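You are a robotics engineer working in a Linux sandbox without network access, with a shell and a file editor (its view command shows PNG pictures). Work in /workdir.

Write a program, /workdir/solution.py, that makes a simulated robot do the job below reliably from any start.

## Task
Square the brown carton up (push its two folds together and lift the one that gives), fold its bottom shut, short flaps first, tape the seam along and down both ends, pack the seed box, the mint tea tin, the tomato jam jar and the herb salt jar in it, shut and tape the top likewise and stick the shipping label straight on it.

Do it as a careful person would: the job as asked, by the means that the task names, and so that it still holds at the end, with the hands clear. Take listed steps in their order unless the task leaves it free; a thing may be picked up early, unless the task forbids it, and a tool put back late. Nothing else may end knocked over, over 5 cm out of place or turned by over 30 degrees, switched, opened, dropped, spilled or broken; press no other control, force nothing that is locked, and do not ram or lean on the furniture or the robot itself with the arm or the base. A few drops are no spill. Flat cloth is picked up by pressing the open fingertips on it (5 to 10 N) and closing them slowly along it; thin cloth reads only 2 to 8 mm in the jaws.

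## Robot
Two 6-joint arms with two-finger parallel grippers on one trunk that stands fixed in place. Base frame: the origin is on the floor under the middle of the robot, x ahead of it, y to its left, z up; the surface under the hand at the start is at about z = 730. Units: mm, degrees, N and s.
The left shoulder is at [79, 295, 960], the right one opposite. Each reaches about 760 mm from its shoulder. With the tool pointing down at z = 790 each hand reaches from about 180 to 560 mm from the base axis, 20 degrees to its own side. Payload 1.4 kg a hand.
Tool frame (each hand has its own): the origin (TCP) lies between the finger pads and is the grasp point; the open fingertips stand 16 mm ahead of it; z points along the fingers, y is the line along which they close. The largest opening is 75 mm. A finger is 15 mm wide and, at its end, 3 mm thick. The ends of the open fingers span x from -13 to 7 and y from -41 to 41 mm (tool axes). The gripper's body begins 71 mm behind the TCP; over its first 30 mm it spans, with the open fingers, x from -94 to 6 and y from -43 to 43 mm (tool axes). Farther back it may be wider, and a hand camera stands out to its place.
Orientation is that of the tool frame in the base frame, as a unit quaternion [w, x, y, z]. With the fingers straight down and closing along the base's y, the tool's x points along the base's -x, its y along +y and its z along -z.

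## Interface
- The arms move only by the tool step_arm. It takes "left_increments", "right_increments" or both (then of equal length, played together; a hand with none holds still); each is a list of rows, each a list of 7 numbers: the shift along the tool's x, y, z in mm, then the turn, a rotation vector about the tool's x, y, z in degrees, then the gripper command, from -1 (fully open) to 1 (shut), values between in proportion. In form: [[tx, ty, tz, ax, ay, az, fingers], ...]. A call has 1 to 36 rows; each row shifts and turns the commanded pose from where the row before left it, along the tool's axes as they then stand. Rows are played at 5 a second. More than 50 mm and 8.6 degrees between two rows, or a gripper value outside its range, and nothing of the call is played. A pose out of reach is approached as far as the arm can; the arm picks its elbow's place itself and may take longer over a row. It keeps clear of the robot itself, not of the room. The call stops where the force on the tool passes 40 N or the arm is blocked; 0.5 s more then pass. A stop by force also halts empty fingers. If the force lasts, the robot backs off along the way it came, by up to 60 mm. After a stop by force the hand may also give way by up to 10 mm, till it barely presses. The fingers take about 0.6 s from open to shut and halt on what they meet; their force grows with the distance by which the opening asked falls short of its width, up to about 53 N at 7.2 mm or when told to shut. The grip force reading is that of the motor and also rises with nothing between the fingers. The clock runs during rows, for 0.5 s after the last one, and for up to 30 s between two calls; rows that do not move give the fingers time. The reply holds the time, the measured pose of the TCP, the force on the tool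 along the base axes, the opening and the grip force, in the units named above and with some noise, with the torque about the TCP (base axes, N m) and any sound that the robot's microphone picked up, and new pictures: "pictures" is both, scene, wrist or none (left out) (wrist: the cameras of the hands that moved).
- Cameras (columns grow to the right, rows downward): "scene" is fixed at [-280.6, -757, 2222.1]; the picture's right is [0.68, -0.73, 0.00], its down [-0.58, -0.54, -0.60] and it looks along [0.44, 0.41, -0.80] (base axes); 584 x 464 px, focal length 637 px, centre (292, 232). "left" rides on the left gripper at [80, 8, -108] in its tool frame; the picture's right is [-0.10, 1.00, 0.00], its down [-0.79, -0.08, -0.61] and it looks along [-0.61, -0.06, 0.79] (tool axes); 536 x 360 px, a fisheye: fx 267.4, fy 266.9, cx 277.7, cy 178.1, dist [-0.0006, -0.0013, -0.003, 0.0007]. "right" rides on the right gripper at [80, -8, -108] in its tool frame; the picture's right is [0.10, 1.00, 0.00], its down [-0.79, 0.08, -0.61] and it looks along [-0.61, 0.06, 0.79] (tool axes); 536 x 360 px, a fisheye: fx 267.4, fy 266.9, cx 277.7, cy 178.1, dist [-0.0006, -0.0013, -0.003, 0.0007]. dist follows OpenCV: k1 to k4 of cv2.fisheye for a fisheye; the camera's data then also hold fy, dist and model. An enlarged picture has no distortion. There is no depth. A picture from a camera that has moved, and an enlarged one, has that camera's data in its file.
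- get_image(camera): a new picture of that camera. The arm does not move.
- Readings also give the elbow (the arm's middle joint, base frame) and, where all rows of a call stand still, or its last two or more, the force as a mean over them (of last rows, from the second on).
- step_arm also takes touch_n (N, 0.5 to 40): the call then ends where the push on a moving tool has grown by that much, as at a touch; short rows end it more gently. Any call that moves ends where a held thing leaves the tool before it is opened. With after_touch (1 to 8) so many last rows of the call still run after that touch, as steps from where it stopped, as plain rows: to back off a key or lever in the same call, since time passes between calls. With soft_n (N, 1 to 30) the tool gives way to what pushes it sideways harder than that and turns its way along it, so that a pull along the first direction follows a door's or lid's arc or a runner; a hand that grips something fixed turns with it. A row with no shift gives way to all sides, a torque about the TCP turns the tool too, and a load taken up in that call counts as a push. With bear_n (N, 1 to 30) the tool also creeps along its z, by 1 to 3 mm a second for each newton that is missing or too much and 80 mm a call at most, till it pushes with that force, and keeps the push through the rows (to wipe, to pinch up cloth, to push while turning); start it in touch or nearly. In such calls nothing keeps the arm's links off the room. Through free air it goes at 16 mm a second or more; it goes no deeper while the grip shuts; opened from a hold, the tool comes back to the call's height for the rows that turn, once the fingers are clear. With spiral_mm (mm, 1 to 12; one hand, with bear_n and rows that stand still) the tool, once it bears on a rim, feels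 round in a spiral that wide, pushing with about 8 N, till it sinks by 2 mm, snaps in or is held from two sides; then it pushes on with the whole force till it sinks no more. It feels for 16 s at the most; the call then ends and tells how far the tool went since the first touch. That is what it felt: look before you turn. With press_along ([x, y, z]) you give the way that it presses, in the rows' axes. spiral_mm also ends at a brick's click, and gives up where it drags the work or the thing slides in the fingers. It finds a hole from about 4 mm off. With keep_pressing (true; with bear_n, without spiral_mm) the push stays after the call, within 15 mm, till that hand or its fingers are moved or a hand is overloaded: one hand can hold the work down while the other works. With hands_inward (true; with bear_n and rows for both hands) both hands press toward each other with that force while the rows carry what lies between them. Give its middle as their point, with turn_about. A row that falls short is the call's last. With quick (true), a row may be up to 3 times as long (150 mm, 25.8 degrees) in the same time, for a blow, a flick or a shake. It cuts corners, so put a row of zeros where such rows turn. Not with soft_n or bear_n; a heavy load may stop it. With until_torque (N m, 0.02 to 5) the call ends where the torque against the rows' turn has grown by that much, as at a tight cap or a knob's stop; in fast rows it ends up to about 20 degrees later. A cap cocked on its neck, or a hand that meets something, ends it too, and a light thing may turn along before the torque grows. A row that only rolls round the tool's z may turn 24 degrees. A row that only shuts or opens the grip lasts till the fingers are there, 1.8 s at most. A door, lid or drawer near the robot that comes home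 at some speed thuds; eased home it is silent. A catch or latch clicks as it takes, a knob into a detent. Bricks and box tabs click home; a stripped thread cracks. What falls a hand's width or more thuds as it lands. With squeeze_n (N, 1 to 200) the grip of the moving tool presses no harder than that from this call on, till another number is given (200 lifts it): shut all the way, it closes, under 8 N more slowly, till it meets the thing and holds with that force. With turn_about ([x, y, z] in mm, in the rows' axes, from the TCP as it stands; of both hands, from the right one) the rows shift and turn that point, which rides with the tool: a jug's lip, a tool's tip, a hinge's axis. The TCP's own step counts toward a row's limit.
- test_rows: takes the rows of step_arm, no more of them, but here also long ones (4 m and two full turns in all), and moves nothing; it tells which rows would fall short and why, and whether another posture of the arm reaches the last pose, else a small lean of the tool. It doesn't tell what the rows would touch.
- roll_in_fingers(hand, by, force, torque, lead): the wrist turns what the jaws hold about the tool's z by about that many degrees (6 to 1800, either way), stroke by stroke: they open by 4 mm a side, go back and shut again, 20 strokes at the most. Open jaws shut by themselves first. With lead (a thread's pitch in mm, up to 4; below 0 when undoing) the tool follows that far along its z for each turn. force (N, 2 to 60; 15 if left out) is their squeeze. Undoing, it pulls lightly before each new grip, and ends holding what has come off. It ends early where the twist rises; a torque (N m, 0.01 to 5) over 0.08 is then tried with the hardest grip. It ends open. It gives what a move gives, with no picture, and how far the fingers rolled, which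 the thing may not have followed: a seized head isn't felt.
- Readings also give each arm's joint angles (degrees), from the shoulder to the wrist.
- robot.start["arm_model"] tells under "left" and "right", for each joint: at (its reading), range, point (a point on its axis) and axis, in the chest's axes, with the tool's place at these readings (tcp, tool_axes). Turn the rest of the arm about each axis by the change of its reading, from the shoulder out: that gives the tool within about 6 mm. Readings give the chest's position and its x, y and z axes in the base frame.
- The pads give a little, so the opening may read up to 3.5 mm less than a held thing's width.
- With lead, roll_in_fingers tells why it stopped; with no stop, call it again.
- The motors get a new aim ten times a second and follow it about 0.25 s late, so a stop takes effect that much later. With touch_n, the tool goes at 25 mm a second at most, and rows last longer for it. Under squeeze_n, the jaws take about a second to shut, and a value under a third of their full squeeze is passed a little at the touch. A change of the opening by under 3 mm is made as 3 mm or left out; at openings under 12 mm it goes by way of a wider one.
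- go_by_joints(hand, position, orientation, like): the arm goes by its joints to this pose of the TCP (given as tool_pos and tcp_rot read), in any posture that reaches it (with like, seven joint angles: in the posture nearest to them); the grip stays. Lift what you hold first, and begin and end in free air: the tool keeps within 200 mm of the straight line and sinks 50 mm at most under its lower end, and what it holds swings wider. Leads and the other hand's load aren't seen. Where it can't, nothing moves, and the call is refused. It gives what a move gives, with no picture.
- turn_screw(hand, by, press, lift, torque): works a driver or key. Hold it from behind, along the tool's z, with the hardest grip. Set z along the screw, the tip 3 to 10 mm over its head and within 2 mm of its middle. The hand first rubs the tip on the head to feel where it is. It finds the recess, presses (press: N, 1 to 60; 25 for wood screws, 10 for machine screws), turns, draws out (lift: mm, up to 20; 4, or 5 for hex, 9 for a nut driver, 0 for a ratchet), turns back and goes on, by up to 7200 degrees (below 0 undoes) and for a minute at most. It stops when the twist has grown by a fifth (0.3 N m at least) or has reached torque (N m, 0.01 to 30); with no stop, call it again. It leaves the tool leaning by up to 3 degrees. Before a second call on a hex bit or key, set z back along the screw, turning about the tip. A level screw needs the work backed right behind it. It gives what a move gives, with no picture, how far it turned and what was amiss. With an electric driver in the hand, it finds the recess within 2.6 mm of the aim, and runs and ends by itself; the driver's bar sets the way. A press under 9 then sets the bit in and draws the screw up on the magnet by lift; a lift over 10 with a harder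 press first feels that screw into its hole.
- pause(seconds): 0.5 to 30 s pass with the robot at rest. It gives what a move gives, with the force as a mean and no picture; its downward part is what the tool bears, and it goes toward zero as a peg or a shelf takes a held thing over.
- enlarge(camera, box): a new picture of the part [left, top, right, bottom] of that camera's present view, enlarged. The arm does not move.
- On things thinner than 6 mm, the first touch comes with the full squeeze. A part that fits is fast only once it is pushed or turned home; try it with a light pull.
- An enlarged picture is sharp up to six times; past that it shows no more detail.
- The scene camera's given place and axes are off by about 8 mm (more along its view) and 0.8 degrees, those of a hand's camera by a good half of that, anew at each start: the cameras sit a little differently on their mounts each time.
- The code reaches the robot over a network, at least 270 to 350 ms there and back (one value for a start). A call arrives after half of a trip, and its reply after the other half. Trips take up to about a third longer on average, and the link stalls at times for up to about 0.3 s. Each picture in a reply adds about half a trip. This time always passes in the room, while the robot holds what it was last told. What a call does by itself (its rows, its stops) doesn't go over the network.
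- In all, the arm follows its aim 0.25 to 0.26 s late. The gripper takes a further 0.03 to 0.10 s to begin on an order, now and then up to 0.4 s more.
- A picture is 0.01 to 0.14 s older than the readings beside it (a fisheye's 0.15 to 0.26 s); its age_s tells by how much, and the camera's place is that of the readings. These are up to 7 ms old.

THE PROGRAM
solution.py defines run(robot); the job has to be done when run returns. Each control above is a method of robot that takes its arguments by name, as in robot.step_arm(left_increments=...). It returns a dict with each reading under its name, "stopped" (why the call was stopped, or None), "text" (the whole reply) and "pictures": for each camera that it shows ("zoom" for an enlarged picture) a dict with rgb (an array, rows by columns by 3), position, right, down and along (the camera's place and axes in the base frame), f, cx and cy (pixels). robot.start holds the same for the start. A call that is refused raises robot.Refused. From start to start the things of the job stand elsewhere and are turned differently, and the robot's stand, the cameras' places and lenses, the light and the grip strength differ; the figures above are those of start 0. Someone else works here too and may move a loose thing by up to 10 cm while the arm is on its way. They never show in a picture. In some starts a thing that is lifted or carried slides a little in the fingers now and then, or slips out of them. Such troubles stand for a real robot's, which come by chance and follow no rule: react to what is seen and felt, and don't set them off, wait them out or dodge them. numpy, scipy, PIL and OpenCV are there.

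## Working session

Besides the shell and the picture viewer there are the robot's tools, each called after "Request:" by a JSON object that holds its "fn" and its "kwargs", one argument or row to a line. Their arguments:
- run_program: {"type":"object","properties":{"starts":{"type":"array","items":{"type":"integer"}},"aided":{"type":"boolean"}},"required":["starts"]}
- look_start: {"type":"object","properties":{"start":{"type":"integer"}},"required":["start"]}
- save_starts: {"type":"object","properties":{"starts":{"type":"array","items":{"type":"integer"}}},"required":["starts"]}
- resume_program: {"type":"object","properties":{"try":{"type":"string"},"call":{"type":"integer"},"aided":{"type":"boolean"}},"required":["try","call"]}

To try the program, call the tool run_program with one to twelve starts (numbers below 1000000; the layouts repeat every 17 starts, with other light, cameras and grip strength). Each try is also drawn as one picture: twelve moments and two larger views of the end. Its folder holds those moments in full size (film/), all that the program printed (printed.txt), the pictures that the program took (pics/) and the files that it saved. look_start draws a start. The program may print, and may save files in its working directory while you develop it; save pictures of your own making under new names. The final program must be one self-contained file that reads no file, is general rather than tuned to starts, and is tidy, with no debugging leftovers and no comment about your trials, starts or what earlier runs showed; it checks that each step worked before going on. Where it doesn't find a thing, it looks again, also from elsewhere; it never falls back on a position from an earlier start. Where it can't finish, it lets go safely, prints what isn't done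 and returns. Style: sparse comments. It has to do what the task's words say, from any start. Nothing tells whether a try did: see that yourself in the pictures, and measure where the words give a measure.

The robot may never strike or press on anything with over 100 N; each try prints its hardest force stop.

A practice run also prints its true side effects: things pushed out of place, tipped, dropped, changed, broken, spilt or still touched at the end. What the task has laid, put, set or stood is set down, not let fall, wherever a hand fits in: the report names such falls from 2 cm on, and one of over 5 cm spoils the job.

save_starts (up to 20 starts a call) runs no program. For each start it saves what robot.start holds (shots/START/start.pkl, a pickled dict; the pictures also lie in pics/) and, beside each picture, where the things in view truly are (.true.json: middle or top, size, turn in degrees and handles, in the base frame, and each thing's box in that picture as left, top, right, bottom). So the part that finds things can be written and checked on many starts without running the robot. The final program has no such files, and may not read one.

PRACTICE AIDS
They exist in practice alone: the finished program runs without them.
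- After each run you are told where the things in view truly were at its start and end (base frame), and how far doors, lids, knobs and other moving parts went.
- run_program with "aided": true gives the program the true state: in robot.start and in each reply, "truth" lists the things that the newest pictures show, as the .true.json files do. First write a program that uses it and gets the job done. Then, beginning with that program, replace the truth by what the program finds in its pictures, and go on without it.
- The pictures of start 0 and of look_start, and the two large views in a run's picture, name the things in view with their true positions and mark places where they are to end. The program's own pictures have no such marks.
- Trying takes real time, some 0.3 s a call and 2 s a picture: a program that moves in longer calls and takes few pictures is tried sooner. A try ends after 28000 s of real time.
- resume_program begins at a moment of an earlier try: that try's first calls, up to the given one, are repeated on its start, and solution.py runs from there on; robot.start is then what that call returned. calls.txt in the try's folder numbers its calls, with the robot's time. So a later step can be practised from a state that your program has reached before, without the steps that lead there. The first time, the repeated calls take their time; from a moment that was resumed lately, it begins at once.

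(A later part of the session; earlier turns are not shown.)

```bash
cd /workdir; cat src/h_items.py
```

```text
# ---------------------------------------------------------------- the items

UNDER = block((0, 1500), (-1000, 1000), (600, TABLE - 9))
FLOOR = TABLE + 2 * CARD
HOLDS = [(tilt, depth) for depth in (14, 8, 3) for tilt in (0, 10, -10, 22, -18, 35, -26, 45, 53)]

# Where the items go in the carton, and by how much they may lean outwards as they are set down on an edge.
SLOTS = {SEED: ((46,), (0, 5), (20, 24)), JAM: ((0, 10), (-72, -78), (0, 8, 14)), TIN: ((0, 10), (74, 78), (0, 8, 14)), SALT: ((-14,), (0, 6, -6), (0, 6))}
Transfer = namedtuple('Transfer', 'ease hand tilt z pick put level', defaults=[None] * 6)


def size_of(parts):
    return np.ptp(corners_of(parts), axis=0)


def bearing_of(hand, place):
    return np.degrees(np.arctan2(place[1] - 300 * SIDE[hand], place[0] - 60))


def grip_azimuths(parts, yaw):
    """The directions in which the hand may lean with its jaws across the thing's narrow side."""
    length, width, _ = size_of(parts)
    if len(parts[0].outline) > 4 and abs(parts[0].T[2, 2]) > 0.9:
        return list(range(0, 360, 15))
    return [yaw + turn for turn in (0, 180) * int(width < length + 3) + (90, 270) * int(length < width + 3)]


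def grips(hand, spot, z, tilt, lifts, level=TABLE):
    """Poses over the spot (x, y, azimuth, lean); high up the tool leans outwards, as the wrist must."""
    bearing, lean = bearing_of(hand, spot), sum(spot[3:])
    side = np.sign(sin(bearing - spot[2]))
    T = frame(*spot[:3], level) @ pose(-25 * side * Y, rot(X, side * lean)) @ pose((0, 25 * side, z), pointing(0, tilt))
    return [pose(T[:3, 3] + up * Z, rot(rot(Z, bearing) @ Y, min(lean - max(up - 90, 0) / 7, 0)) @ T[:3, :3]) for up in lifts]


def lifts_over(level):
    return (0, 20, 45, 75) + (110, 150, 190) * (level > TABLE)


def reaching(hand, C, x, y, azimuth, lean, *grip):
    return grips(hand, (*planar(C @ frame(x, y, azimuth)), lean), *grip)


PACKING = Task([
    Reach('right', lambda C, _: [T for k in ((5, 76, -90, 8, 58, -18), (5, -76, 90, 8, 58, -18), (46, 0, 90, 20, 27, 0)) for T in reaching('right', C, *k, (0, 75, 190), FLOOR)], (0,), 60),
    *(Reach(h, lambda C, azimuth, h=h: reaching(h, C, -20, 195, azimuth, 0, 45, 0, (0, 75)), (0, 45, -45), 75) for h in SIDE), *CARRYING.values(),
], (0, -8, 8), ys=(-119, 255))


class Handling(Planning):
    def free_spots(self, name):
        """Places on bare table with room for an item and for the fingers around it."""
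        return self.vacant(self.ground, name, 62)

    def picks(self, name, hand, place, plan, floor=-np.inf):
        shape = self.known[name].parts
        azimuths = sorted(grip_azimuths(shape, place[2]), key=lambda a: abs(wrap(a - bearing_of(hand, place))))
        reach = Reach(hand, lambda _, spot: grips(hand, spot, plan.z, plan.tilt, (0, 35, 75)),
                      [(*place[:2], a) for a in azimuths], min(size_of(shape)[:2].min() + 20, 75))
        return self.ease(reach, None, self.obstacles(name) + [UNDER], floor)

    def puts(self, name, hand, spots, level):
        """For each way to hold the item, the best of the spots to set it down on."""
        size, plans = size_of(self.known[name].parts), []
        for k, (tilt, depth) in enumerate(HOLDS):
            z = max(size[2] - depth, 22)
            reach = Reach(hand, lambda _, spot: grips(hand, spot, z, tilt, lifts_over(level), level), spots, size[:2].min() + 7)
            easy, put = self.ease(reach, None, self.obstacles(name) + [UNDER], max([p.ease - 3 for p in plans], default=-np.inf) if level > TABLE else 0)
            if put is not None:
                plans.append(Transfer(min(easy, 5.5) - 0.04 * k, hand, tilt, z, None, put, level))
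        return sorted(plans, key=lambda plan: -plan.ease)

    def with_pick(self, name, plans):
        best = Transfer(-np.inf)
        for plan in plans:
            if plan.ease > best.ease:
                easy, pick = self.picks(name, plan.hand, self.known[name].place, plan, best.ease)
                best = best if pick is None else plan._replace(ease=min(easy, plan.ease), pick=pick)
        return best

    def find_again(self, name, views, hand):
        """Find a thing at its known place, near it, or else anywhere."""
        old = self.known[name]
        seen = examine(old.parts, old.place, views)
        if seen.score < 0.42:
            views = views + self.look(hand, around(old.place, 120, 40) + 30 * Z, 2, (260, 380))
            seen = max(examine(old.parts, old.place, views), self.search(name, views, around(old.place, 150), True), key=lambda s: s.score)
        return self.note(name, seen) if seen.score > 0.4 else self.seek(name, views, True)

    def transfer(self, name, plan):
        """Carry an item as planned; False if it is not where the plan took it to be."""
        hand, arm, old = plan.hand, self.arms[plan.hand], self.known[name]
        size, width = size_of(old.parts), size_of(old.parts)[:2].min()
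        self.park(OTHER[hand])
        self.travel(hand, grips(hand, plan.pick, plan.z, plan.tilt, [75])[0], min(width + 20, 75), hold=2)
        self.find_again(name, [self.view(hand)], hand)
        seen = self.known[name]
        azimuth = min(grip_azimuths(seen.parts, seen.place[2]), key=lambda a: abs(wrap(a - plan.pick[2])))
        if seen.parts is not old.parts or distance((*seen.place[:2], wrap(azimuth - plan.pick[2])), (*plan.pick[:2], 0)) > 20:
            return False
        pick = grips(hand, (*seen.place[:2], azimuth), plan.z, plan.tilt, (0, 20, 45, 75))
        put = grips(hand, plan.put, plan.z, plan.tilt, lifts_over(plan.level), plan.level)
        if gap(arm.now(), pick[-1])[0] > 30:
            self.travel(hand, pick[-1])
        self.known[name] = seen._replace(score=0)
        self.move(**{hand: pick[2::-1]}, mm=14, hold=2)
        self.jaws(hand, 0, hold=4, squeeze_n=35)
        arm.carried = np.array([(*apply(inv(pick[0]), corners_of(self.things.pop(name)).mean(0)), size.max() / 2 + 5)])
        try:
            self.check_grip(hand, width)
            self.move(**{hand: pick[-1]}, mm=15)
            self.set_down(hand, put, width)
        except Slipped:
            self.known[name] = seen._replace(place=vec(*self.tip(hand)[:2], 0), score=0)
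            self.let_loose(hand, width, put[-1])
            raise
        except Trouble:
            self.move(**{hand: [T for T in put if T[2, 3] > self.tip(hand, 0 * Z)[2]] or arm.now()}, mm=15)
            self.set_down(hand, pick, width)
            self.let_loose(hand, width, *pick[1:])
            raise
        self.known[name] = seen._replace(place=vec(*plan.put[:2], seen.place[2] + plan.put[2] - azimuth))
        self.things[name] = placed(seen.parts, frame(*self.known[name].place, plan.level))
        self.let_loose(hand, width, *put[1:])
        return True

    def set_down(self, hand, poses, width):
        self.travel(hand, poses[-1], hold=1, speed=0.8)
        self.check_grip(hand, width)
        self.move(**{hand: poses[:0:-1]}, mm=15, hold=1)
        self.move(**{hand: poses[0]}, mm=6, hold=2)
        if self.tip(hand, 0 * Z)[2] > poses[0][2, 3] + 12:
            raise Trouble('the hand does not get down')

    def let_loose(self, hand, width, *way_up):
        self.jaws(hand, min(width + 9, 75))
        self.arms[hand].release()
        if len(way_up) > 1:
            self.move(**{hand: list(way_up)}, mm=18)
        else:
            self.rise(hand, by=np.clip(way_up[0][2, 3] - self.tip(hand, 0 * Z)[2], 0, 150))

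    def check_grip(self, hand, width):
        if abs(self.width(hand) + 1 - width) > 6:
            raise Slipped(f'the jaws read {self.width(hand)} mm')

    def draw_near(self, name):
        """Drag an item that is too far off to be gripped, with a fingertip on its top."""
        seen, parts, ways = self.known[name], self.obstacles(name), []
        top = vec(*seen.place[:2], TABLE + size_of(seen.parts)[2])

        def stroke(toward, turn, tilt, roll, short):
            R, back = pointing(toward, tilt, roll), rot(Z, toward + turn) @ -X
            return [touch(pose(), top + short * rot(Z, toward) @ -X + way * back + up * Z, R, TIP, drag * back - force * Z)
                    for way, up, force, drag in ((0, 55, 0, 0), (0, 0, 0, 0), (0, 0, 6, 0), (80, 0, 6, 3), (80, 0, 0, 0), (80, 55, 0, 0))]

        for hand, turn in itertools.product(SIDE, (0, 20, -20, 40, -40)):
            toward = bearing_of(hand, top)
            options = list(itertools.product([toward], [turn], (45, 55, 65), (90, -90), (0, 10)))
            easy, option = self.ease(Reach(hand, lambda _, o: stroke(*o), options), None, parts)
            lane = np.array([(*apply(frame(*top[:2], toward + turn), (-way, 0, 15)), 38) for way in (40, 80)])
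            ways.append((min(easy, clearance(lane, parts) / 2) - abs(turn) / 40, hand, option))
        _, hand, option = max(ways)
        aims = stroke(*option)
        self.park(OTHER[hand])
        self.travel(hand, aims[0], 0)
        self.move(**{hand: aims[1:3]}, mm=8, hold=2)
        self.move(**{hand: aims[3:]}, mm=7)
        self.note(name, seen._replace(place=vec(*apply(aims[3].T, TIP)[:2], seen.place[2])))
        self.jaws(hand, 75, hold=0)
        self.find_again(name, self.look(hand, around(self.known[name].place, 60, 30) + 20 * Z), hand)

    def bring(self, name, choose):
        """Make the transfers that choose() plans until it plans none."""
        for _ in range(10):
            if self.known[name].score == 0:
                self.recover(name)
            plan = choose()
            if plan is None:
                return
            try:
                if plan.pick is None or plan.ease < -1:
                    self.draw_near(name)
                elif self.transfer(name, plan) and plan.level > TABLE:
                    self.packed[name] = plan
            except Trouble as trouble:
                print(f'{name}: {trouble}')
        raise Trouble(f'the {name} could not be moved')

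    def recover(self, name):
        """Find an item that fell."""
        place = self.known[name].place
        self.seek(name, self.look('left' if place[1] > 0 else 'right', around(place, 120, 40) + 20 * Z, 2), True)

    def clear_room(self):
        taken = self.work_room()

        def choose():
            here, gap_at = self.known[name].place, lambda s: min(spacing(np.array([(*s[:2], TABLE + 30, 0)]), taken), 58)
            better = [s for s in self.free_spots(name) if gap_at(s) > gap_at(here) + 8]
            if clearance(taken, self.things[name]) > 10 or not better:
                return None
            best = sorted(better, key=lambda s: np.linalg.norm(s[:2] - here[:2]) - 20 * gap_at(s))
            spots = [(*s[:2], bearing_of('left', s) + turn) for s in best[:40:2] for turn in (0, 50, -50)]
            return self.with_pick(name, self.puts(name, 'left', spots, TABLE))

        for name in sorted(ITEMS, key=lambda n: -self.known[n].place[1]):
            self.bring(name, choose)

    def hand_over(self, name, packing):
        """The left hand's transfer to a spot from which the right hand can pack the item."""
        offset, spots = grip_azimuths(self.known[name].parts, 0)[0], []
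        for s in sorted(self.free_spots(name), key=lambda s: np.hypot(s[0] - 60, s[1] + 300) + 0.3 * np.hypot(s[0] - 60, s[1] - 300))[:60]:
            for azimuth in bearing_of('left', s) + vec(0, 45, -45):
                if len(spots) < 24 and self.picks(name, 'right', (*s[:2], azimuth - offset), packing, 5)[1]:
                    spots.append((*s[:2], azimuth))
        return self.with_pick(name, self.puts(name, 'left', spots, TABLE))

    def pack(self):
        def plan():
            xs, ys, leans = SLOTS[name]
            spots = [(*s[:2], self.box[2] + side + turn, lean) for lean in leans for turn in (0, 8, -8) for side in (90, -90) for s in apply(frame(*self.box[:3]), grid(xs, ys))]
            plans = self.puts(name, 'right', spots, FLOOR)
            direct = self.with_pick(name, plans)
            return direct if direct.ease > min(plans[0].ease - 0.7, ENOUGH) else self.hand_over(name, plans[0])

        def choose():
            if name in self.packed:
                return None
            before, chosen = self.box, plan()
            if chosen.level == FLOOR and distance(self.locate_standing(before), before) > 3:
                return plan()
            return chosen

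        for name in SLOTS:
            self.bring(name, choose)
```

```bash
cd /workdir; cat src/j_tape.py src/k_job.py
```

```text
# ---------------------------------------------------------------- tape

GUN_WEIGHT, GUN_CENTRE, HANDLE = 4.5, vec(10, 0, 29), vec(0, 22, 34)


def gun_grip(tilt):
    """The grip for moving the gun about on the table, with the camera towards the handle's end."""
    return pose((-70, -17, 27), pointing(0, tilt))


def gun_reach(grip_of, options, *frames):
    return Reach('right', lambda _, o: [shifted(G @ grip_of(o), up * Z) for G in frames for up in (0, 80)], options, 50)


class Taping(Building):
    def gun_frame(self):
        return frame(*self.known['gun'].place) @ self.known['gun'].parts[0].T

    def take_gun(self, grip):
        """Grip the gun where it lies; False if it is not where it was taken to be."""
        G = self.gun_frame()
        self.travel('right', shifted(G @ grip, 85 * Z), 60, hold=2)
        self.find_again('gun', self.glance(corners_of(self.things['gun']), ['right']), 'right')
        if max(np.divide(gap(G, self.gun_frame()), (20, 10))) > 1:
            return False
        G = self.gun_frame()
        self.move(right=[shifted(G @ grip, 40 * Z), G @ grip], mm=15, hold=2)
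        self.jaws('right', 45, 35, 27, 20, 10, 0, squeeze_n=200)
        del self.things['gun']
        self.grip = grip
        self.right.load, self.right.carried = [(GUN_WEIGHT * Z, apply(inv(grip), GUN_CENTRE))], balls_at(inv(grip), GUN_BALLS)
        self.check_handle()
        return True

    def check_handle(self):
        self.check_grip('right', abs(self.grip[:3, 1]) @ HANDLE)

    def put_gun(self, G, opening):
        T = G @ self.grip
        self.move(right=shifted(T, 12 * Z), mm=15, hold=1)
        self.move(right=T, mm=5, hold=1)
        self.check_handle()
        self.right.release()
        self.move(right=T, hold=1)
        self.jaws('right', opening)
        return T

    def lay_gun(self, place):
        T = self.put_gun(frame(*place), 55)
        self.note('gun', Seen(GUN, vec(*place), 1))
        self.move(right=shifted(T, 85 * Z), mm=18)

    def roll_gun(self):
        """Set a fallen gun down so far rolled that it tips a quarter turn towards its proper side."""
        G, parts = self.gun_frame(), self.obstacles('gun') + [UNDER]
        down = np.round(-G[2, :3])
        P = resting(GUN, rot(X, -102) @ rot(Z, -21) if down[2] else rot(X, -42 * down[1]))[0].T
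        holds = [pose((-60, -17, 28), axes(down, s * X) @ rot(Y, t)) for t in (0, 15, -15) for s in (1, -1)]
        holds = [grip for grip in holds if clearance(balls_at(grip, hand_balls(40)), GUN[1:]) > 3]
        picks = [(self.ease(gun_reach(lambda g: g, [grip], G), None, parts)[0], grip) for grip in holds]
        middle, best = apply(frame(*self.gun_home), 0 * Z), (-np.inf,)
        for place in grid(middle[0] + np.arange(-40, 81, 40), middle[1] + np.arange(-40, 81, 40), range(0, 360, 20)):
            F = frame(*place) @ P
            balls = balls_at(F, GUN_BALLS)
            room = min((clearance(balls, parts[:-1]) - 45) / 3, (balls[:, 0].min() - self.edge - 25) / 3)
            for easy, grip in picks:
                if min(room, easy) > best[0]:
                    way = lambda *_: [F @ grip, shifted(F @ grip, 60 * Z), F @ grip @ pose(-70 * Z)]
                    best = max(best, (min(room, easy, self.ease(Reach('right', way, opening=70), None, parts, best[0])[0]), F, grip), key=lambda b: b[0])
        _, F, grip = best
        if self.take_gun(grip):
            self.rise('right', by=60, mm=12)
            self.travel('right', shifted(F @ grip, 60 * Z), speed=0.7)
            T = self.put_gun(F, 70)
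            self.move(right=[T @ pose(-70 * Z), shifted(T @ pose(-70 * Z), 60 * Z)], mm=8)
            self.look_for_gun(apply(F, GUN_CENTRE))

    def look_for_gun(self, place):
        self.things['gun'] = placed([cylinder(160, (0, 110), None)], frame(*place[:2], 0))
        spots = around(place, 150, 50) + 20 * Z
        self.seek('gun', self.look('right', spots, 3, (300, 420)) + [self.overview(spots)], True)

    def shift_gun(self, place):
        G, goal = frame(*self.known['gun'].place), frame(*place)
        grip = gun_grip(self.ease(gun_reach(gun_grip, (0, 12, 24, 34), G, goal), None, self.obstacles('gun'))[1])
        if self.take_gun(grip):
            self.gun_rest = place
            self.move(right=shifted(self.right.now(), 15 * Z), mm=8)
            self.lay_gun(place)

    def ready_place(self):
        """Where the gun has to lie to be taken with the camera towards its roller, as taping needs."""
        here, parts, best = self.known['gun'].place, self.obstacles('gun'), (-np.inf, None)
        G = frame(*here)
        places = [planar(shifted(G @ frame(-20, 0, wrap(yaw - here[2]), 0) @ pose(20 * X), (dx, dy, 0)))
                  for dx, dy, yaw in grid(range(-150, 91, 30), range(-60, 121, 30), range(0, 81, 8))]
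        for place in [here] + sorted(places, key=lambda p: distance(p, here)):
            cost, F = distance(place, here) / 80 + 3 * (place is not here), frame(*place)
            least = min(AMPLE, clearance(balls_at(F, GUN_BALLS), parts) / 3, (place[0] - self.edge - 75) / 3, (place[1] - self.gun_home[1] + 45) / 3)
            for reach in (gun_reach(lambda _: GUN_GRIP, [0], F), gun_reach(gun_grip, (0, 12, 24, 34), F))[:1 + (place is not here)]:
                if least - cost > best[0]:
                    least = min(least, self.ease(reach, None, parts, best[0] + cost)[0])
            best = max(best, (least - cost, place), key=lambda b: b[0])
        return best[1]

    def with_gun(self, action):
        """Repeat the action until it reports success, picking the gun up again if it falls."""
        for _ in range(12):
            if 'gun' not in self.things and not len(self.right.carried):
                place = apply(self.right.now() @ inv(self.grip), GUN_CENTRE)
                self.jaws('right', 60, hold=1)
                self.rise('right', by=max(TABLE + 170 - self.tip('right')[2], 20))
                self.look_for_gun(place)
            if self.attempt(action if self.known['gun'].parts is GUN or len(self.right.carried) else self.roll_gun):
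                return
        raise Trouble('the tape gun could not be handled')

    def fetch_gun(self):
        if not len(self.right.carried):
            place = self.ready_place()
            if distance(place, self.known['gun'].place) > 1:
                return self.shift_gun(place)
            if not self.take_gun(GUN_GRIP):
                return False
            self.gun_rest = self.known['gun'].place
            self.move(right=shifted(self.right.now(), 50 * Z), mm=12)
        if self.grip is not GUN_GRIP:
            return not self.return_gun()
        self.travel('right', roller_at(self.crease_frame(), -185, -35, 115), hold=3, speed=0.7)
        self.check_handle()
        return True

    def return_gun(self):
        if len(self.right.carried):
            self.travel('right', shifted(frame(*self.gun_rest) @ self.grip, 50 * Z), speed=0.7)
            self.lay_gun(self.gun_rest)
        return True

    def gun_back_home(self):
        self.return_gun()
        off = np.subtract(self.known['gun'].place, self.gun_home)
        if np.linalg.norm(off[:2]) < 20 and abs(wrap(off[2])) < 10:
            return True
        self.shift_gun(self.gun_home)
        self.find_again('gun', self.glance(corners_of(self.things['gun']), ['right']), 'right')

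    def tape_sounds(self):
        """Since the last call: a rip for each piece of tape that was laid, a snap where the strip ended."""
        sounds, self.heard = [s for s in self.heard if s in ('rip', 'snap')], []
        return sounds

    def lay_tape(self):
        """One strip, up the right end, along the seam and down the left end; tells for each if the tape was heard to run there."""
        C = self.crease_frame()
        tilt, way = self.option(BRIDGING, C), self.option(PINNING, C)
        roller = lambda y, z, slope, along=0, down=0: roller_at(C, y, z, slope, (along, -down), self.grip)
        reached = lambda: apply(inv(C), self.tip('right', apply(inv(self.grip), ROLLER)))[1:] - (0, CARD)
        self.travel('left', bridge(C, 75, tilt), 75)
        self.move(left=[bridge(C, 45, tilt), bridge(C, 22, tilt, 3)], mm=8)
        self.move(left=[bridge(C, 10, tilt, 10), bridge(C, 0, tilt, 21)], mm=6, hold=2, openings={'left': (70, 64, 58, 52, 46, 40)})
        self.move(right=roller(-150, -58, 120), mm=15, deg=4, hold=1)
        self.move(right=[roller(-130.5, -58, 120), roller(-130.5, -58, 120, 6.5)], mm=5, hold=2)
        self.tape_sounds()
        self.move(right=[roller(-130.5, -30, 118, 6.5), roller(-130.5, -10, 114, 6.5)], mm=7, deg=4, hold=2)
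        wall, right_end = reached()[0], self.tape_sounds()[-1:] == ['rip']
        # The soft wrist springs forward as the roller clears the edge, so it is set down again where it left the card.
        for z in range(-3, 22, 4):
            self.move(right=roller(-130.5, z, 110, 6), mm=5, hold=1)
            if reached()[0] > wall + 12:
                break
        landing = max(reached()[0] - 13, -113)
        self.move(right=[roller(landing, 13, 106), roller(landing, 12, 106, 0, 9)], mm=8, deg=4, hold=2)
        self.move(right=[roller(y, 12, 85, 0, 9) for y in (-60, -30)], mm=7, deg=3, hold=2)
        self.move(left=[bridge(C, 0, tilt), bridge(C, 45, tilt)], mm=12)
        self.move(left=corner_pin(C, 40, way), openings={'left': [0]})
        self.move(left=[corner_pin(C, 8, way), corner_pin(C, -2, way)], mm=8, hold=2)
        self.move(left=corner_pin(C, self.tip('left')[2] - C[2, 3] - CARD - 2, way, 15), mm=8, hold=1)
        self.move(right=[roller(35, 12, 70, 0, 9), roller(90, 11, 42, 0, 8)], mm=10, deg=4, hold=2)
        lag, level = reached() - (90, 0)
        for y in range(110, 160, 6):
            self.move(right=roller(y - lag, min(level, 12) + 3, 39, 0, 6), mm=6, hold=2)
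            if reached()[1] < level - 5:
                break
        self.move(right=[roller(max(reached()[0], 132), -11, 39, 0, 2), roller(130, -11, 39, -7, 1)], mm=7, hold=2)
        seam = self.tape_sounds()
        for force in (7, 10):
            self.move(right=[roller(130, -11, 39, -force, 1), roller(130, -58, 39, -force, 1)], mm=5, hold=2)
            left_end = self.tape_sounds()
            if left_end:
                break
        for slope in (54, 60, 66):
            self.move(right=roller(130, -58, slope, -6, 1), mm=5, deg=4, hold=2)
            if 'snap' in self.tape_sounds():
                break
        self.move(right=[roller(162, -50, slope), roller(162, 40, 75)], mm=15, deg=4)
        self.move(right=roller(-190, 45, 110), left=[corner_pin(C, 30, way), corner_pin(C, 70, way)])
        return right_end, len(seam) >= 7 and 'snap' not in seam, left_end[:1] == ['rip']

    def tape(self):
        covered = np.zeros(3, bool)
        for _ in range(3):
            self.settle(TAPING)
            self.park('left')
            self.with_gun(self.fetch_gun)
            covered |= self.attempt(self.lay_tape) or False
            self.park('left')
            self.with_gun(self.return_gun)
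            shut = self.locate_standing(self.box, SHUT, TENT, hands=['right'])[[4, 6]].min() > 75
            if shut and covered.all():
                return
        if not (shut or covered.all()):
            raise Trouble('the tape does not hold')
        print('The tape may have a gap.')


# ---------------------------------------------------------------- the label, and the whole job

LABEL_ARC = ((18, 55), (9, 35), (3, 15), (0, 2))


def label_pin(F, up, azimuth, force=0):
    return touch(F, (42, 0, up), pointing(azimuth, 20), vec(7, 0, 16), (0, 0, -force))


class Job(Taping):
    def __init__(self, robot):
        super().__init__(robot)
        self.packed = {}

    def get_ready(self):
        self.survey()
        self.box, self.gun_home = np.r_[self.known['carton'].place, 2], self.known['gun'].place
        self.clear_room()

    def take_label(self, tilt):
        """Pinch the label's free end and lift it off the feeder; True if it has left the feeder."""
        for _ in range(3):
            old = self.known['label']
            self.travel('left', label_pinch(frame(*old.place, TABLE + 75), tilt, -60, 60), 30, hold=2)
            views = [self.view('left')]
            found = fit(at(LABEL), old.place, views, (15, 15, 12), (18, 8, 3), 6, 'dark')
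            if found.quality > 0.5 and found.points > 20 and distance(found.values, old.place) < 25:
                break
            self.seek('label', self.look('left', around(old.place, 140, 35) + 75 * Z, 2))
        F = frame(*found.values, TABLE + 75)
        self.move(left=label_pinch(F, tilt, -35, 5), hold=1)
        self.move(left=label_pinch(F, tilt), mm=8, hold=2)
        self.jaws('left', 0, hold=4, squeeze_n=200)
        self.move(left=label_pinch(F, tilt, 0, 40), mm=5)
        self.move(left=label_pinch(F, tilt, 0, 125), mm=10, hold=1)
        bed = apply(F, grid((10, 25, 40), (-20, 0, 20), [0]))
        return not np.nan_to_num(share(self.glance(bed, ()), 'dark', bed), nan=1).mean() < 0.15

    def lay_label(self, P, tilt):
        azimuth = self.option(Reach('right', lambda _, a: [label_pin(P, 50, a), label_pin(P, 0, a, 8)], (120, 90, 150, 60)), None)
        self.move(left=label_pinch(P, tilt, 18, 100), hold=3)
        self.move(left=[label_pinch(P, tilt, *k) for k in LABEL_ARC], mm=4, hold=2)
        self.travel('right', label_pin(P, 50, azimuth), 0)
        self.move(right=[label_pin(P, 0, azimuth), label_pin(P, 0, azimuth, 10)], mm=8, hold=1)
        self.move(left=label_pinch(P, tilt, 0, 7), hold=3, openings={'left': [10]})
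        self.move(left=label_pinch(P, tilt, -25, 8), mm=4, hold=1)
        self.move(left=label_pinch(P, tilt, -45, 40), mm=8)
        self.move(right=label_pin(P, 70, azimuth), mm=12)
        self.park('right')
        self.move(left=label_press(P, -48, 25), openings={'left': [50]})
        for x in (-48, -20, 10, 45):
            self.move(left=[label_press(P, x, 12), label_press(P, x, 0), label_press(P, x, 0, 8), label_press(P, x, 0), label_press(P, x, 12)], mm=6)
        self.rise('left')

    def stick_label(self):
        F = frame(*self.known['label'].place, TABLE + 75)
        taking = Reach('left', lambda F, tilt: [label_pinch(F, tilt, -35, 5), label_pinch(F, tilt)], opening=30)
        self.settle(LABELLING._replace(free=self.filled_by(taking, F, 63)), leeway=1)
        self.park('right')
        side, tilt = self.option(SEATING, self.crease_frame())
        if not any(self.attempt(self.take_label, tilt) for _ in range(3)):
            raise Trouble('the label does not come off its feeder')
        P = label_seat(self.crease_frame(), side)
        self.attempt(self.lay_label, P, tilt)
        self.park(*SIDE, clear_of=corners_of(self.things['carton']))
        face = lambda v: placed(LABEL, frame(*v, P[2, 3] - 75))
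        views = self.glance(corners_of(face(planar(P)))) + self.look('left', corners_of(face(planar(P))))
        found = fit(face, planar(P), views, (15, 15, 12), (18, 8, 3), 6, 'card tape')
        if found.quality < 0.4 or abs(wrap(found.values[2] - planar(P)[2])) > 10:
            raise Trouble('the label does not lie straight')

    def let_go(self):
        for action in (self.return_gun, partial(self.park, 'left'), partial(self.park, 'right')):
            with suppress(Trouble):
                self.attempt(action)

    def steps(self):
        return [
            ('find the things and make room', self.get_ready),
            ('square the carton up', self.square_up),
            ('stand it bottom up', self.stand_up),
            ('fold the bottom shut', self.fold_shut),
            ('tape the bottom', self.tape),
            ('turn the carton upright', self.turn_over),
            ('pack the items', self.fill),
            ('fold the top shut', self.fold_shut),
            ('tape the top', self.tape),
            ('put the tape gun back', partial(self.with_gun, self.gun_back_home)),
            ('stick the label on', self.stick_label),
        ]


def run(robot):
    job = Job(robot)
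    steps = job.steps()
    try:
        while steps:
            steps[0][1]()
            del steps[0]
    except Exception as trouble:
        print(f'Stopped: {trouble}. Not done: {", ".join(what for what, _ in steps)}.')
    job.let_go()
```

```bash
cd /workdir; cat src/b_arm.py
```

```text
# ---------------------------------------------------------------- arms

SIDE = {'left': 1.0, 'right': -1.0}
OTHER = {'left': 'right', 'right': 'left'}
Q_LOW, Q_HIGH = vec(-148, -88, 2, -88, 2, -118), vec(173, 118, 175, 88, 178, 118)
JOINT_STIFFNESS = vec(250, 400, 250, 20, 15, 9)  # N m per radian
FRICTION = vec(0.1, 0.22, 0.2, 0.5, 0.55, 0.55)  # degrees by which the joints stay behind
SAG = vec(0, 2.1, 0, 3.9, 13, 0)  # degrees that the readings miss, per metre of the hand's lever
TIP = vec(0, 0, 16)
BODY = [block((-200, 166), (-440, 440), (600, 892)), block((-105, -25), (-40, 40), (865, 1800))]

# A tool pose, and the force that the tool is to exert at one of its points.
Aim = namedtuple('Aim', 'T force at', defaults=((0, 0, 0), (0, 0, 0)))


def touch(F, place, R, point=TIP, force=(0, 0, 0)):
    """Bring a point of the tool to a place; place, tool axes and force are given in the frame F."""
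    return Aim(F @ pose(vec(*place) - R @ point, R), F[:3, :3] @ force, point)


def beads(a, b, radius):
    n = int(np.linalg.norm(np.subtract(b, a)) / radius) + 2
    return np.c_[np.linspace(a, b, n), np.full(n, radius)]


def balls_at(T, balls):
    return np.c_[apply(T, balls[:, :3]), balls[:, 3]]


EMPTY = np.zeros((0, 4))
FINGER = np.array([(3, 12, 4), (-4, 12, 4), (1, 2, 6), (-10, 0, 5), (-1, -12, 8), (-18, -12, 7), (-3, -30, 11),
                   (-22, -28, 10), (-38, -30, 8), (-6, -52, 13), (-30, -50, 13), (-55, -50, 12), (-84, -58, 11)], float)
PALM = np.vstack([beads((-8, y, -77), (-80, y, -77), 16) for y in (-29, 0, 29)]
                 + [beads((-44, 0, -100), (-44, 0, -166), 31), beads((-10, 0, -137), (70, 0, -128), 9), [(87, 0, -120, 19)]])
WRIST = np.vstack([beads((-74, 0, 0), (-30, 0, 10), 40), beads((0, 0, 0), (0, 0, 68), 32), [(18 * cos(a), 18 * sin(a), 87, 15) for a in range(0, 360, 60)]])


def hand_balls(opening):
    x, z, r = FINGER.T
    return np.vstack([np.c_[x, s * (opening / 2 + 0.8 * r), z, r] for s in (1, -1)] + [PALM])


class Arm:
    def __init__(self, name):
        self.name, s = name, SIDE[name]
        self.base = pose((60, 300 * s, 919))
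        self.points = np.array([(60, 0, 919), (80, 0, 960), (80, 0, 1224), (325, 0, 1284), (399, 0, 1284), (434, 0, 1284)]) + 300 * s * Y
        self.joint_axes = [-s * Z, Y, Y, Y, s * Z, -s * X]
        self.tool = pose((565.3, 300 * s, 1240), axes(X, -Z))
        self.mount, self.cmd, self.read = pose(), None, None
        self.set_errors(np.zeros(18))
        self.opening, self.last_stop, self.slack, self.adrift = 75.0, np.zeros(6), np.zeros(6), False
        self.release()

    def release(self):
        self.load, self.carried = [], EMPTY

    def set_errors(self, e):
        """How the true arm differs from its readings: at the base, in the joints and at the camera."""
        self.errors = np.array(e)
        self.base_error = self.base @ pose(e[:3], spin(e[3:6] - Y)) @ inv(self.base)
        self.joint_error = self.errors[6:12]
        self.camera = shifted(self.mount, e[12:15]) @ pose(R=spin(e[15:18]))

    def chain(self, q):
        R, p, joints = np.eye(3), np.zeros(3), []
        for point, axis, angle in zip(self.points, self.joint_axes, q - vec(0, 0, 90, 0, 90, 0)):
            pivot = R @ point + p
            joints.append((pivot, R @ axis))
            R = R @ rot(axis, angle)
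            p = pivot - R @ point
        return pose(p, R) @ self.tool, joints

    def solve(self, T):
        """Joint angles for a pose as read, and how many degrees they keep from the limits."""
        s, x, z = SIDE[self.name], T[:3, 0], T[:3, 2]
        w = T[:3, 3] - 166.3 * z - 44 * x - vec(60, 300 * s, 960)
        azimuth = np.arctan2(w[1], w[0])
        out, across = vec(np.cos(azimuth), np.sin(azimuth), 0), vec(-np.sin(azimuth), np.cos(azimuth), 0)
        pitch = np.arctan2(-z[2], z @ out)
        pitch += 2 * np.pi * (pitch < -0.75 * np.pi)
        ahead, under = out * np.cos(pitch) - Z * np.sin(pitch), -out * np.sin(pitch) - Z * np.cos(pitch)
        yaw = np.arcsin(np.clip(z @ across, -1, 1))
        roll = np.arctan2(-under @ T[:3, 1], under @ x)
        r, h = (w - 74 * ahead) @ out - 20, (w - 74 * ahead)[2]
        reach = np.hypot(r, h)
        bend = np.arccos(np.clip((reach ** 2 - 264 ** 2 - 252.24 ** 2) / (2 * 264 * 252.24), -1, 1))
        shoulder = np.arctan2(r, h) - np.arctan2(252.24 * np.sin(bend), 264 + 252.24 * np.cos(bend))
        q = np.degrees([-s * azimuth, shoulder, bend, pitch - shoulder - bend, s * yaw, -s * roll]) + vec(0, 0, 13.76, 76.24, 90, 0)
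        return q, min((q - Q_LOW).min(), (Q_HIGH - q).min(), (516 - reach) / 2)

    def torques(self, q, loads):
        T, joints = self.chain(q)
        pivots, directions = map(np.array, zip(*joints))
        return sum((np.cross(apply(T, at) - pivots, f) * directions).sum(1) for f, at in loads) / 1000

    def sag(self, q):
        return SAG * self.torques(q, [(-Z, (-44, 0, -110))])

    def true(self, q, sag=None):
        return self.base_error @ self.chain(q + self.joint_error + (self.sag(q) if sag is None else sag))[0]

    def now(self):
        return self.true(self.solve(self.read)[0])

    def joints_for(self, aim):
        """Joint angles to command so that the soft joints end at the aim, and their margin."""
        aim = aim if isinstance(aim, Aim) else Aim(aim)
        q, margin = self.solve(inv(self.base_error) @ aim.T)
        loads = [(f, at) for f, at in self.load + [aim[1:]] if any(f)]
        q = q - self.joint_error - self.sag(q) + (np.degrees(self.torques(q, loads) / JOINT_STIFFNESS) if loads else 0)
        return q, min(margin + 2, (q - Q_LOW).min(), (Q_HIGH - q).min()) if q[2] > 30 else min(margin, 2)

    def lead(self, q):
        """By how much to aim beyond the next stop q, to make up for friction."""
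        self.slack, self.last_stop = np.clip(self.slack + q - self.last_stop, -FRICTION, FRICTION), q
        return self.slack

    def command(self, aim):
        unloaded = self.joints_for(aim.T if isinstance(aim, Aim) else aim)[0]
        return self.chain(self.joints_for(aim)[0] + self.lead(unloaded))[0]

    def balls(self, q, opening=None, carried=None):
        """Spheres (x, y, z, radius) that fill the arm, the hand and what it carries."""
        T, joints = self.true(q), self.chain(q + self.joint_error)[1]
        p = [pivot for pivot, _ in joints]
        knee = p[3] - 215 * rot(joints[2][1], 13.76) @ unit(p[3] - p[2])
        hand = np.vstack([hand_balls(self.opening if opening is None else opening), self.carried if carried is None else carried])
        wrist = pose(p[4], axes(SIDE[self.name] * joints[4][1], p[4] - p[3]))
        links = np.vstack([beads(p[1] + 0.3 * (p[2] - p[1]), p[2], 40), beads(p[2] - 22 * joints[2][1], p[2] + 22 * joints[2][1], 45),
                           beads(p[2], knee, 45), beads(knee, p[3], 38), balls_at(wrist, WRIST)])
        return np.vstack([balls_at(self.base_error, links), balls_at(T, hand)])

    def balls_now(self):
        return self.balls(self.solve(self.read)[0])


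def clearance(balls, parts):
    return min([(p.distance(balls[:, :3]) - balls[:, 3]).min(initial=999) for p in parts], default=999)


def spacing(a, b):
    d2 = (a[:, :3] ** 2).sum(1)[:, None] + (b[:, :3] ** 2).sum(1) - 2 * a[:, :3] @ b[:, :3].T
    return (np.sqrt(d2.clip(0)) - a[:, 3:] - b[:, 3]).min()


class Motion:
    """Moves the arms in true coordinates and keeps track of what stands on the table."""

    def __init__(self, robot):
        self.robot, self.heard, self.things = robot, [], {}
        self.arms = {h: Arm(h) for h in SIDE}
        self.left, self.right = self.arms.values()
        self.take(robot.start)
        for arm in self.arms.values():
            arm.cmd = arm.read

    def take(self, reply):
        self.reply = reply
        for h, arm in self.arms.items():
            w, *v = reply[h + '_tcp_rot']
            arm.read = pose(reply[h + '_tool_pos'], rot(unit(v), 2 * np.degrees(np.arctan2(np.linalg.norm(v), w))))
        for line in reply['text'].splitlines():
            if line.startswith('heard:'):
                self.heard += [sound.strip() for sound in line[6:].split(',')]

    def width(self, hand):
        return self.reply[hand + '_width']

    def force(self, hand):
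        return vec(*self.reply.get(hand + '_mean force', self.reply[hand + '_force']))

    def play(self, paths, openings=None, **options):
        """Play commanded poses, one a row."""
        count = max(map(len, paths.values()))
        for first in range(0, count, 36):
            rows = {h: [] for h in paths}
            for h, i in itertools.product(paths, range(first, min(first + 36, count))):
                arm, T = self.arms[h], paths[h][min(i, len(paths[h]) - 1)]
                if openings and h in openings:
                    arm.opening = openings[h][min(i, len(openings[h]) - 1)]
                mm, deg = gap(arm.cmd, T)
                T = blend(arm.cmd, T, min(1, 49 / max(mm, 1), 8.5 / max(deg, 1)))
                step, arm.cmd = inv(arm.cmd) @ T, T
                rows[h].append([*step[:3, 3].tolist(), *rotvec(step[:3, :3]).tolist(), float(1 - arm.opening / 37.5)])
            self.take(self.robot.step_arm(**{h + '_increments': r for h, r in rows.items()}, **options))
            stopped, text = self.reply['stopped'], self.reply['text']
            for h in paths:
                if (stopped or f'{h} hand out of reach' in text) and (stopped or not self.anchor(h)):
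                    arm = self.arms[h]
                    arm.cmd = arm.chain(arm.joints_for(arm.now())[0])[0] if arm.load else arm.read
                    self.anchor(h)
            if stopped:
                raise (Slipped if 'left the tool' in stopped else Trouble)(stopped)

    def anchor(self, hand):
        """Rows are steps from the commanded pose, which a stop or a row that falls short leaves in doubt: set it anew."""
        arm = self.arms[hand]
        arm.adrift = True
        with suppress(self.robot.Refused):
            self.take(self.robot.go_by_joints(hand=hand, position=arm.cmd[:3, 3].tolist(), orientation=quaternion(arm.cmd[:3, :3]).tolist(),
                                              like=self.reply[hand + '_joint angles']))
            arm.adrift = bool(self.reply['stopped'])
        return not arm.adrift

    def tip(self, hand, point=TIP):
        return apply(self.arms[hand].now(), point)

    def move(self, mm=25, deg=6, hold=0, openings=None, **goals):
        """Go through the aims on straight lines, both hands in step."""
        if not goals:
            return
        goals = {h: g if isinstance(g, list) else [g] for h, g in goals.items()}
        paths, now = {h: [] for h in goals}, {h: self.arms[h].cmd for h in goals}
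        for k in range(max(map(len, goals.values()))):
            to = {h: self.arms[h].command(g[min(k, len(g) - 1)]) for h, g in goals.items()}
            n = int(np.ceil(max(max(np.divide(gap(now[h], to[h]), (mm, deg))) for h in goals) + 0.01))
            for h in goals:
                paths[h] += [blend(now[h], to[h], (i + 1) / n) for i in range(n)]
            now = to
        self.play({h: p + p[-1:] * hold for h, p in paths.items()}, openings)

    def jaws(self, hand, *openings, hold=3, **options):
        self.play({hand: [self.arms[hand].cmd] * (len(openings) + hold)}, {hand: openings}, **options)

    def rest(self, seconds):
        self.take(self.robot.pause(seconds=seconds))

    def rise(self, *hands, by=60, mm=20):
        self.move(mm=mm, **{h: shifted(self.arms[h].now(), by * Z) for h in hands})

    def obstacles(self, *but):
        return [p for name, parts in self.things.items() if name not in but for p in parts]

    def room(self, hand, q, parts, other=None, opening=None):
        """The least distance of an arm at these angles from the table, the robot and the parts."""
        balls = self.arms[hand].balls(q, opening)
        least = min((balls[:, 2] - balls[:, 3]).min() - TABLE, clearance(balls, parts + BODY))
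        return least if other is None else min(least, spacing(balls, other))

    def travel(self, hand, goal, opening=None, hold=0, speed=1.0):
        """Go to the aim in joint space, over or round whatever is in the way."""
        arm = self.arms[hand]
        arm.opening = arm.opening if opening is None else opening
        parts, other = self.obstacles(), self.arms[OTHER[hand]].balls_now()
        start, end = arm.solve(arm.cmd)[0], arm.joints_for(goal)[0]
        room = lambda q: self.room(hand, q, parts, other)
        need = min(25, room(start) - 3, room(end) - 3)

        def between(a, b, step):
            return list(np.linspace(a, b, int(abs(b - a).max() / step) + 2)[1:])

        def raised(q, up, back):
            T = shifted(arm.true(q), up * Z + back * unit((arm.base[:3, 3] - arm.true(q)[:3, 3]) * (1, 1, 0)))
            return np.clip(arm.joints_for(T)[0], Q_LOW + 3, Q_HIGH - 3)

        def routes():
            yield []
            for up, back in ((50, 0), (100, 20), (170, 60), (60, 100), (240, 120)):
                a, b = raised(start, up, back), raised(end, up, back)
                yield from ([raised((start + end) / 2, up, back)], [a], [b], [a, b])
            for turn, up in itertools.product((start[0], end[0], 0, -25), (0, 100)):
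                home = vec(turn, -15, 90, 70, 90, (start[5] + end[5]) / 2)
                yield [raised(start, up, 0), home, raised(end, up, 0)]

        best = -np.inf, None
        for via in routes():
            stops, least = [start, *via, end], np.inf
            for q in (q for a, b in zip(stops, stops[1:]) for q in between(a, b, 4)):
                least = min(least, room(q))
                if least < best[0]:
                    break
            best = max(best, (least, stops), key=lambda r: r[0])
            if least >= need:
                break
        if best[0] < min(need, 0) - 10 or spacing(arm.balls(end), other) < -12:
            raise Trouble(f'the {hand} arm has no free way')
        stops = [start] + [q + arm.lead(q) for q in best[1][1:]]
        dense = [arm.chain(q)[0] for a, b in zip(stops, stops[1:]) for q in between(a, b, 0.5)]
        length = np.cumsum([max(np.divide(gap(A, B), (40 * speed, 7.5 * speed))) for A, B in zip([arm.cmd] + dense, dense)])
        t = np.linspace(0, 1, int(length[-1] * 1.2) + 3)[1:]
        rows = np.searchsorted(length, length[-1] * (t - 0.35 * sin(360 * t) / np.pi / 2)).clip(max=len(dense) - 1)
        self.play({hand: [dense[i] for i in rows[:-1]] + dense[-1:] * (hold + 1)})
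        if arm.adrift:
            self.anchor(hand)
```

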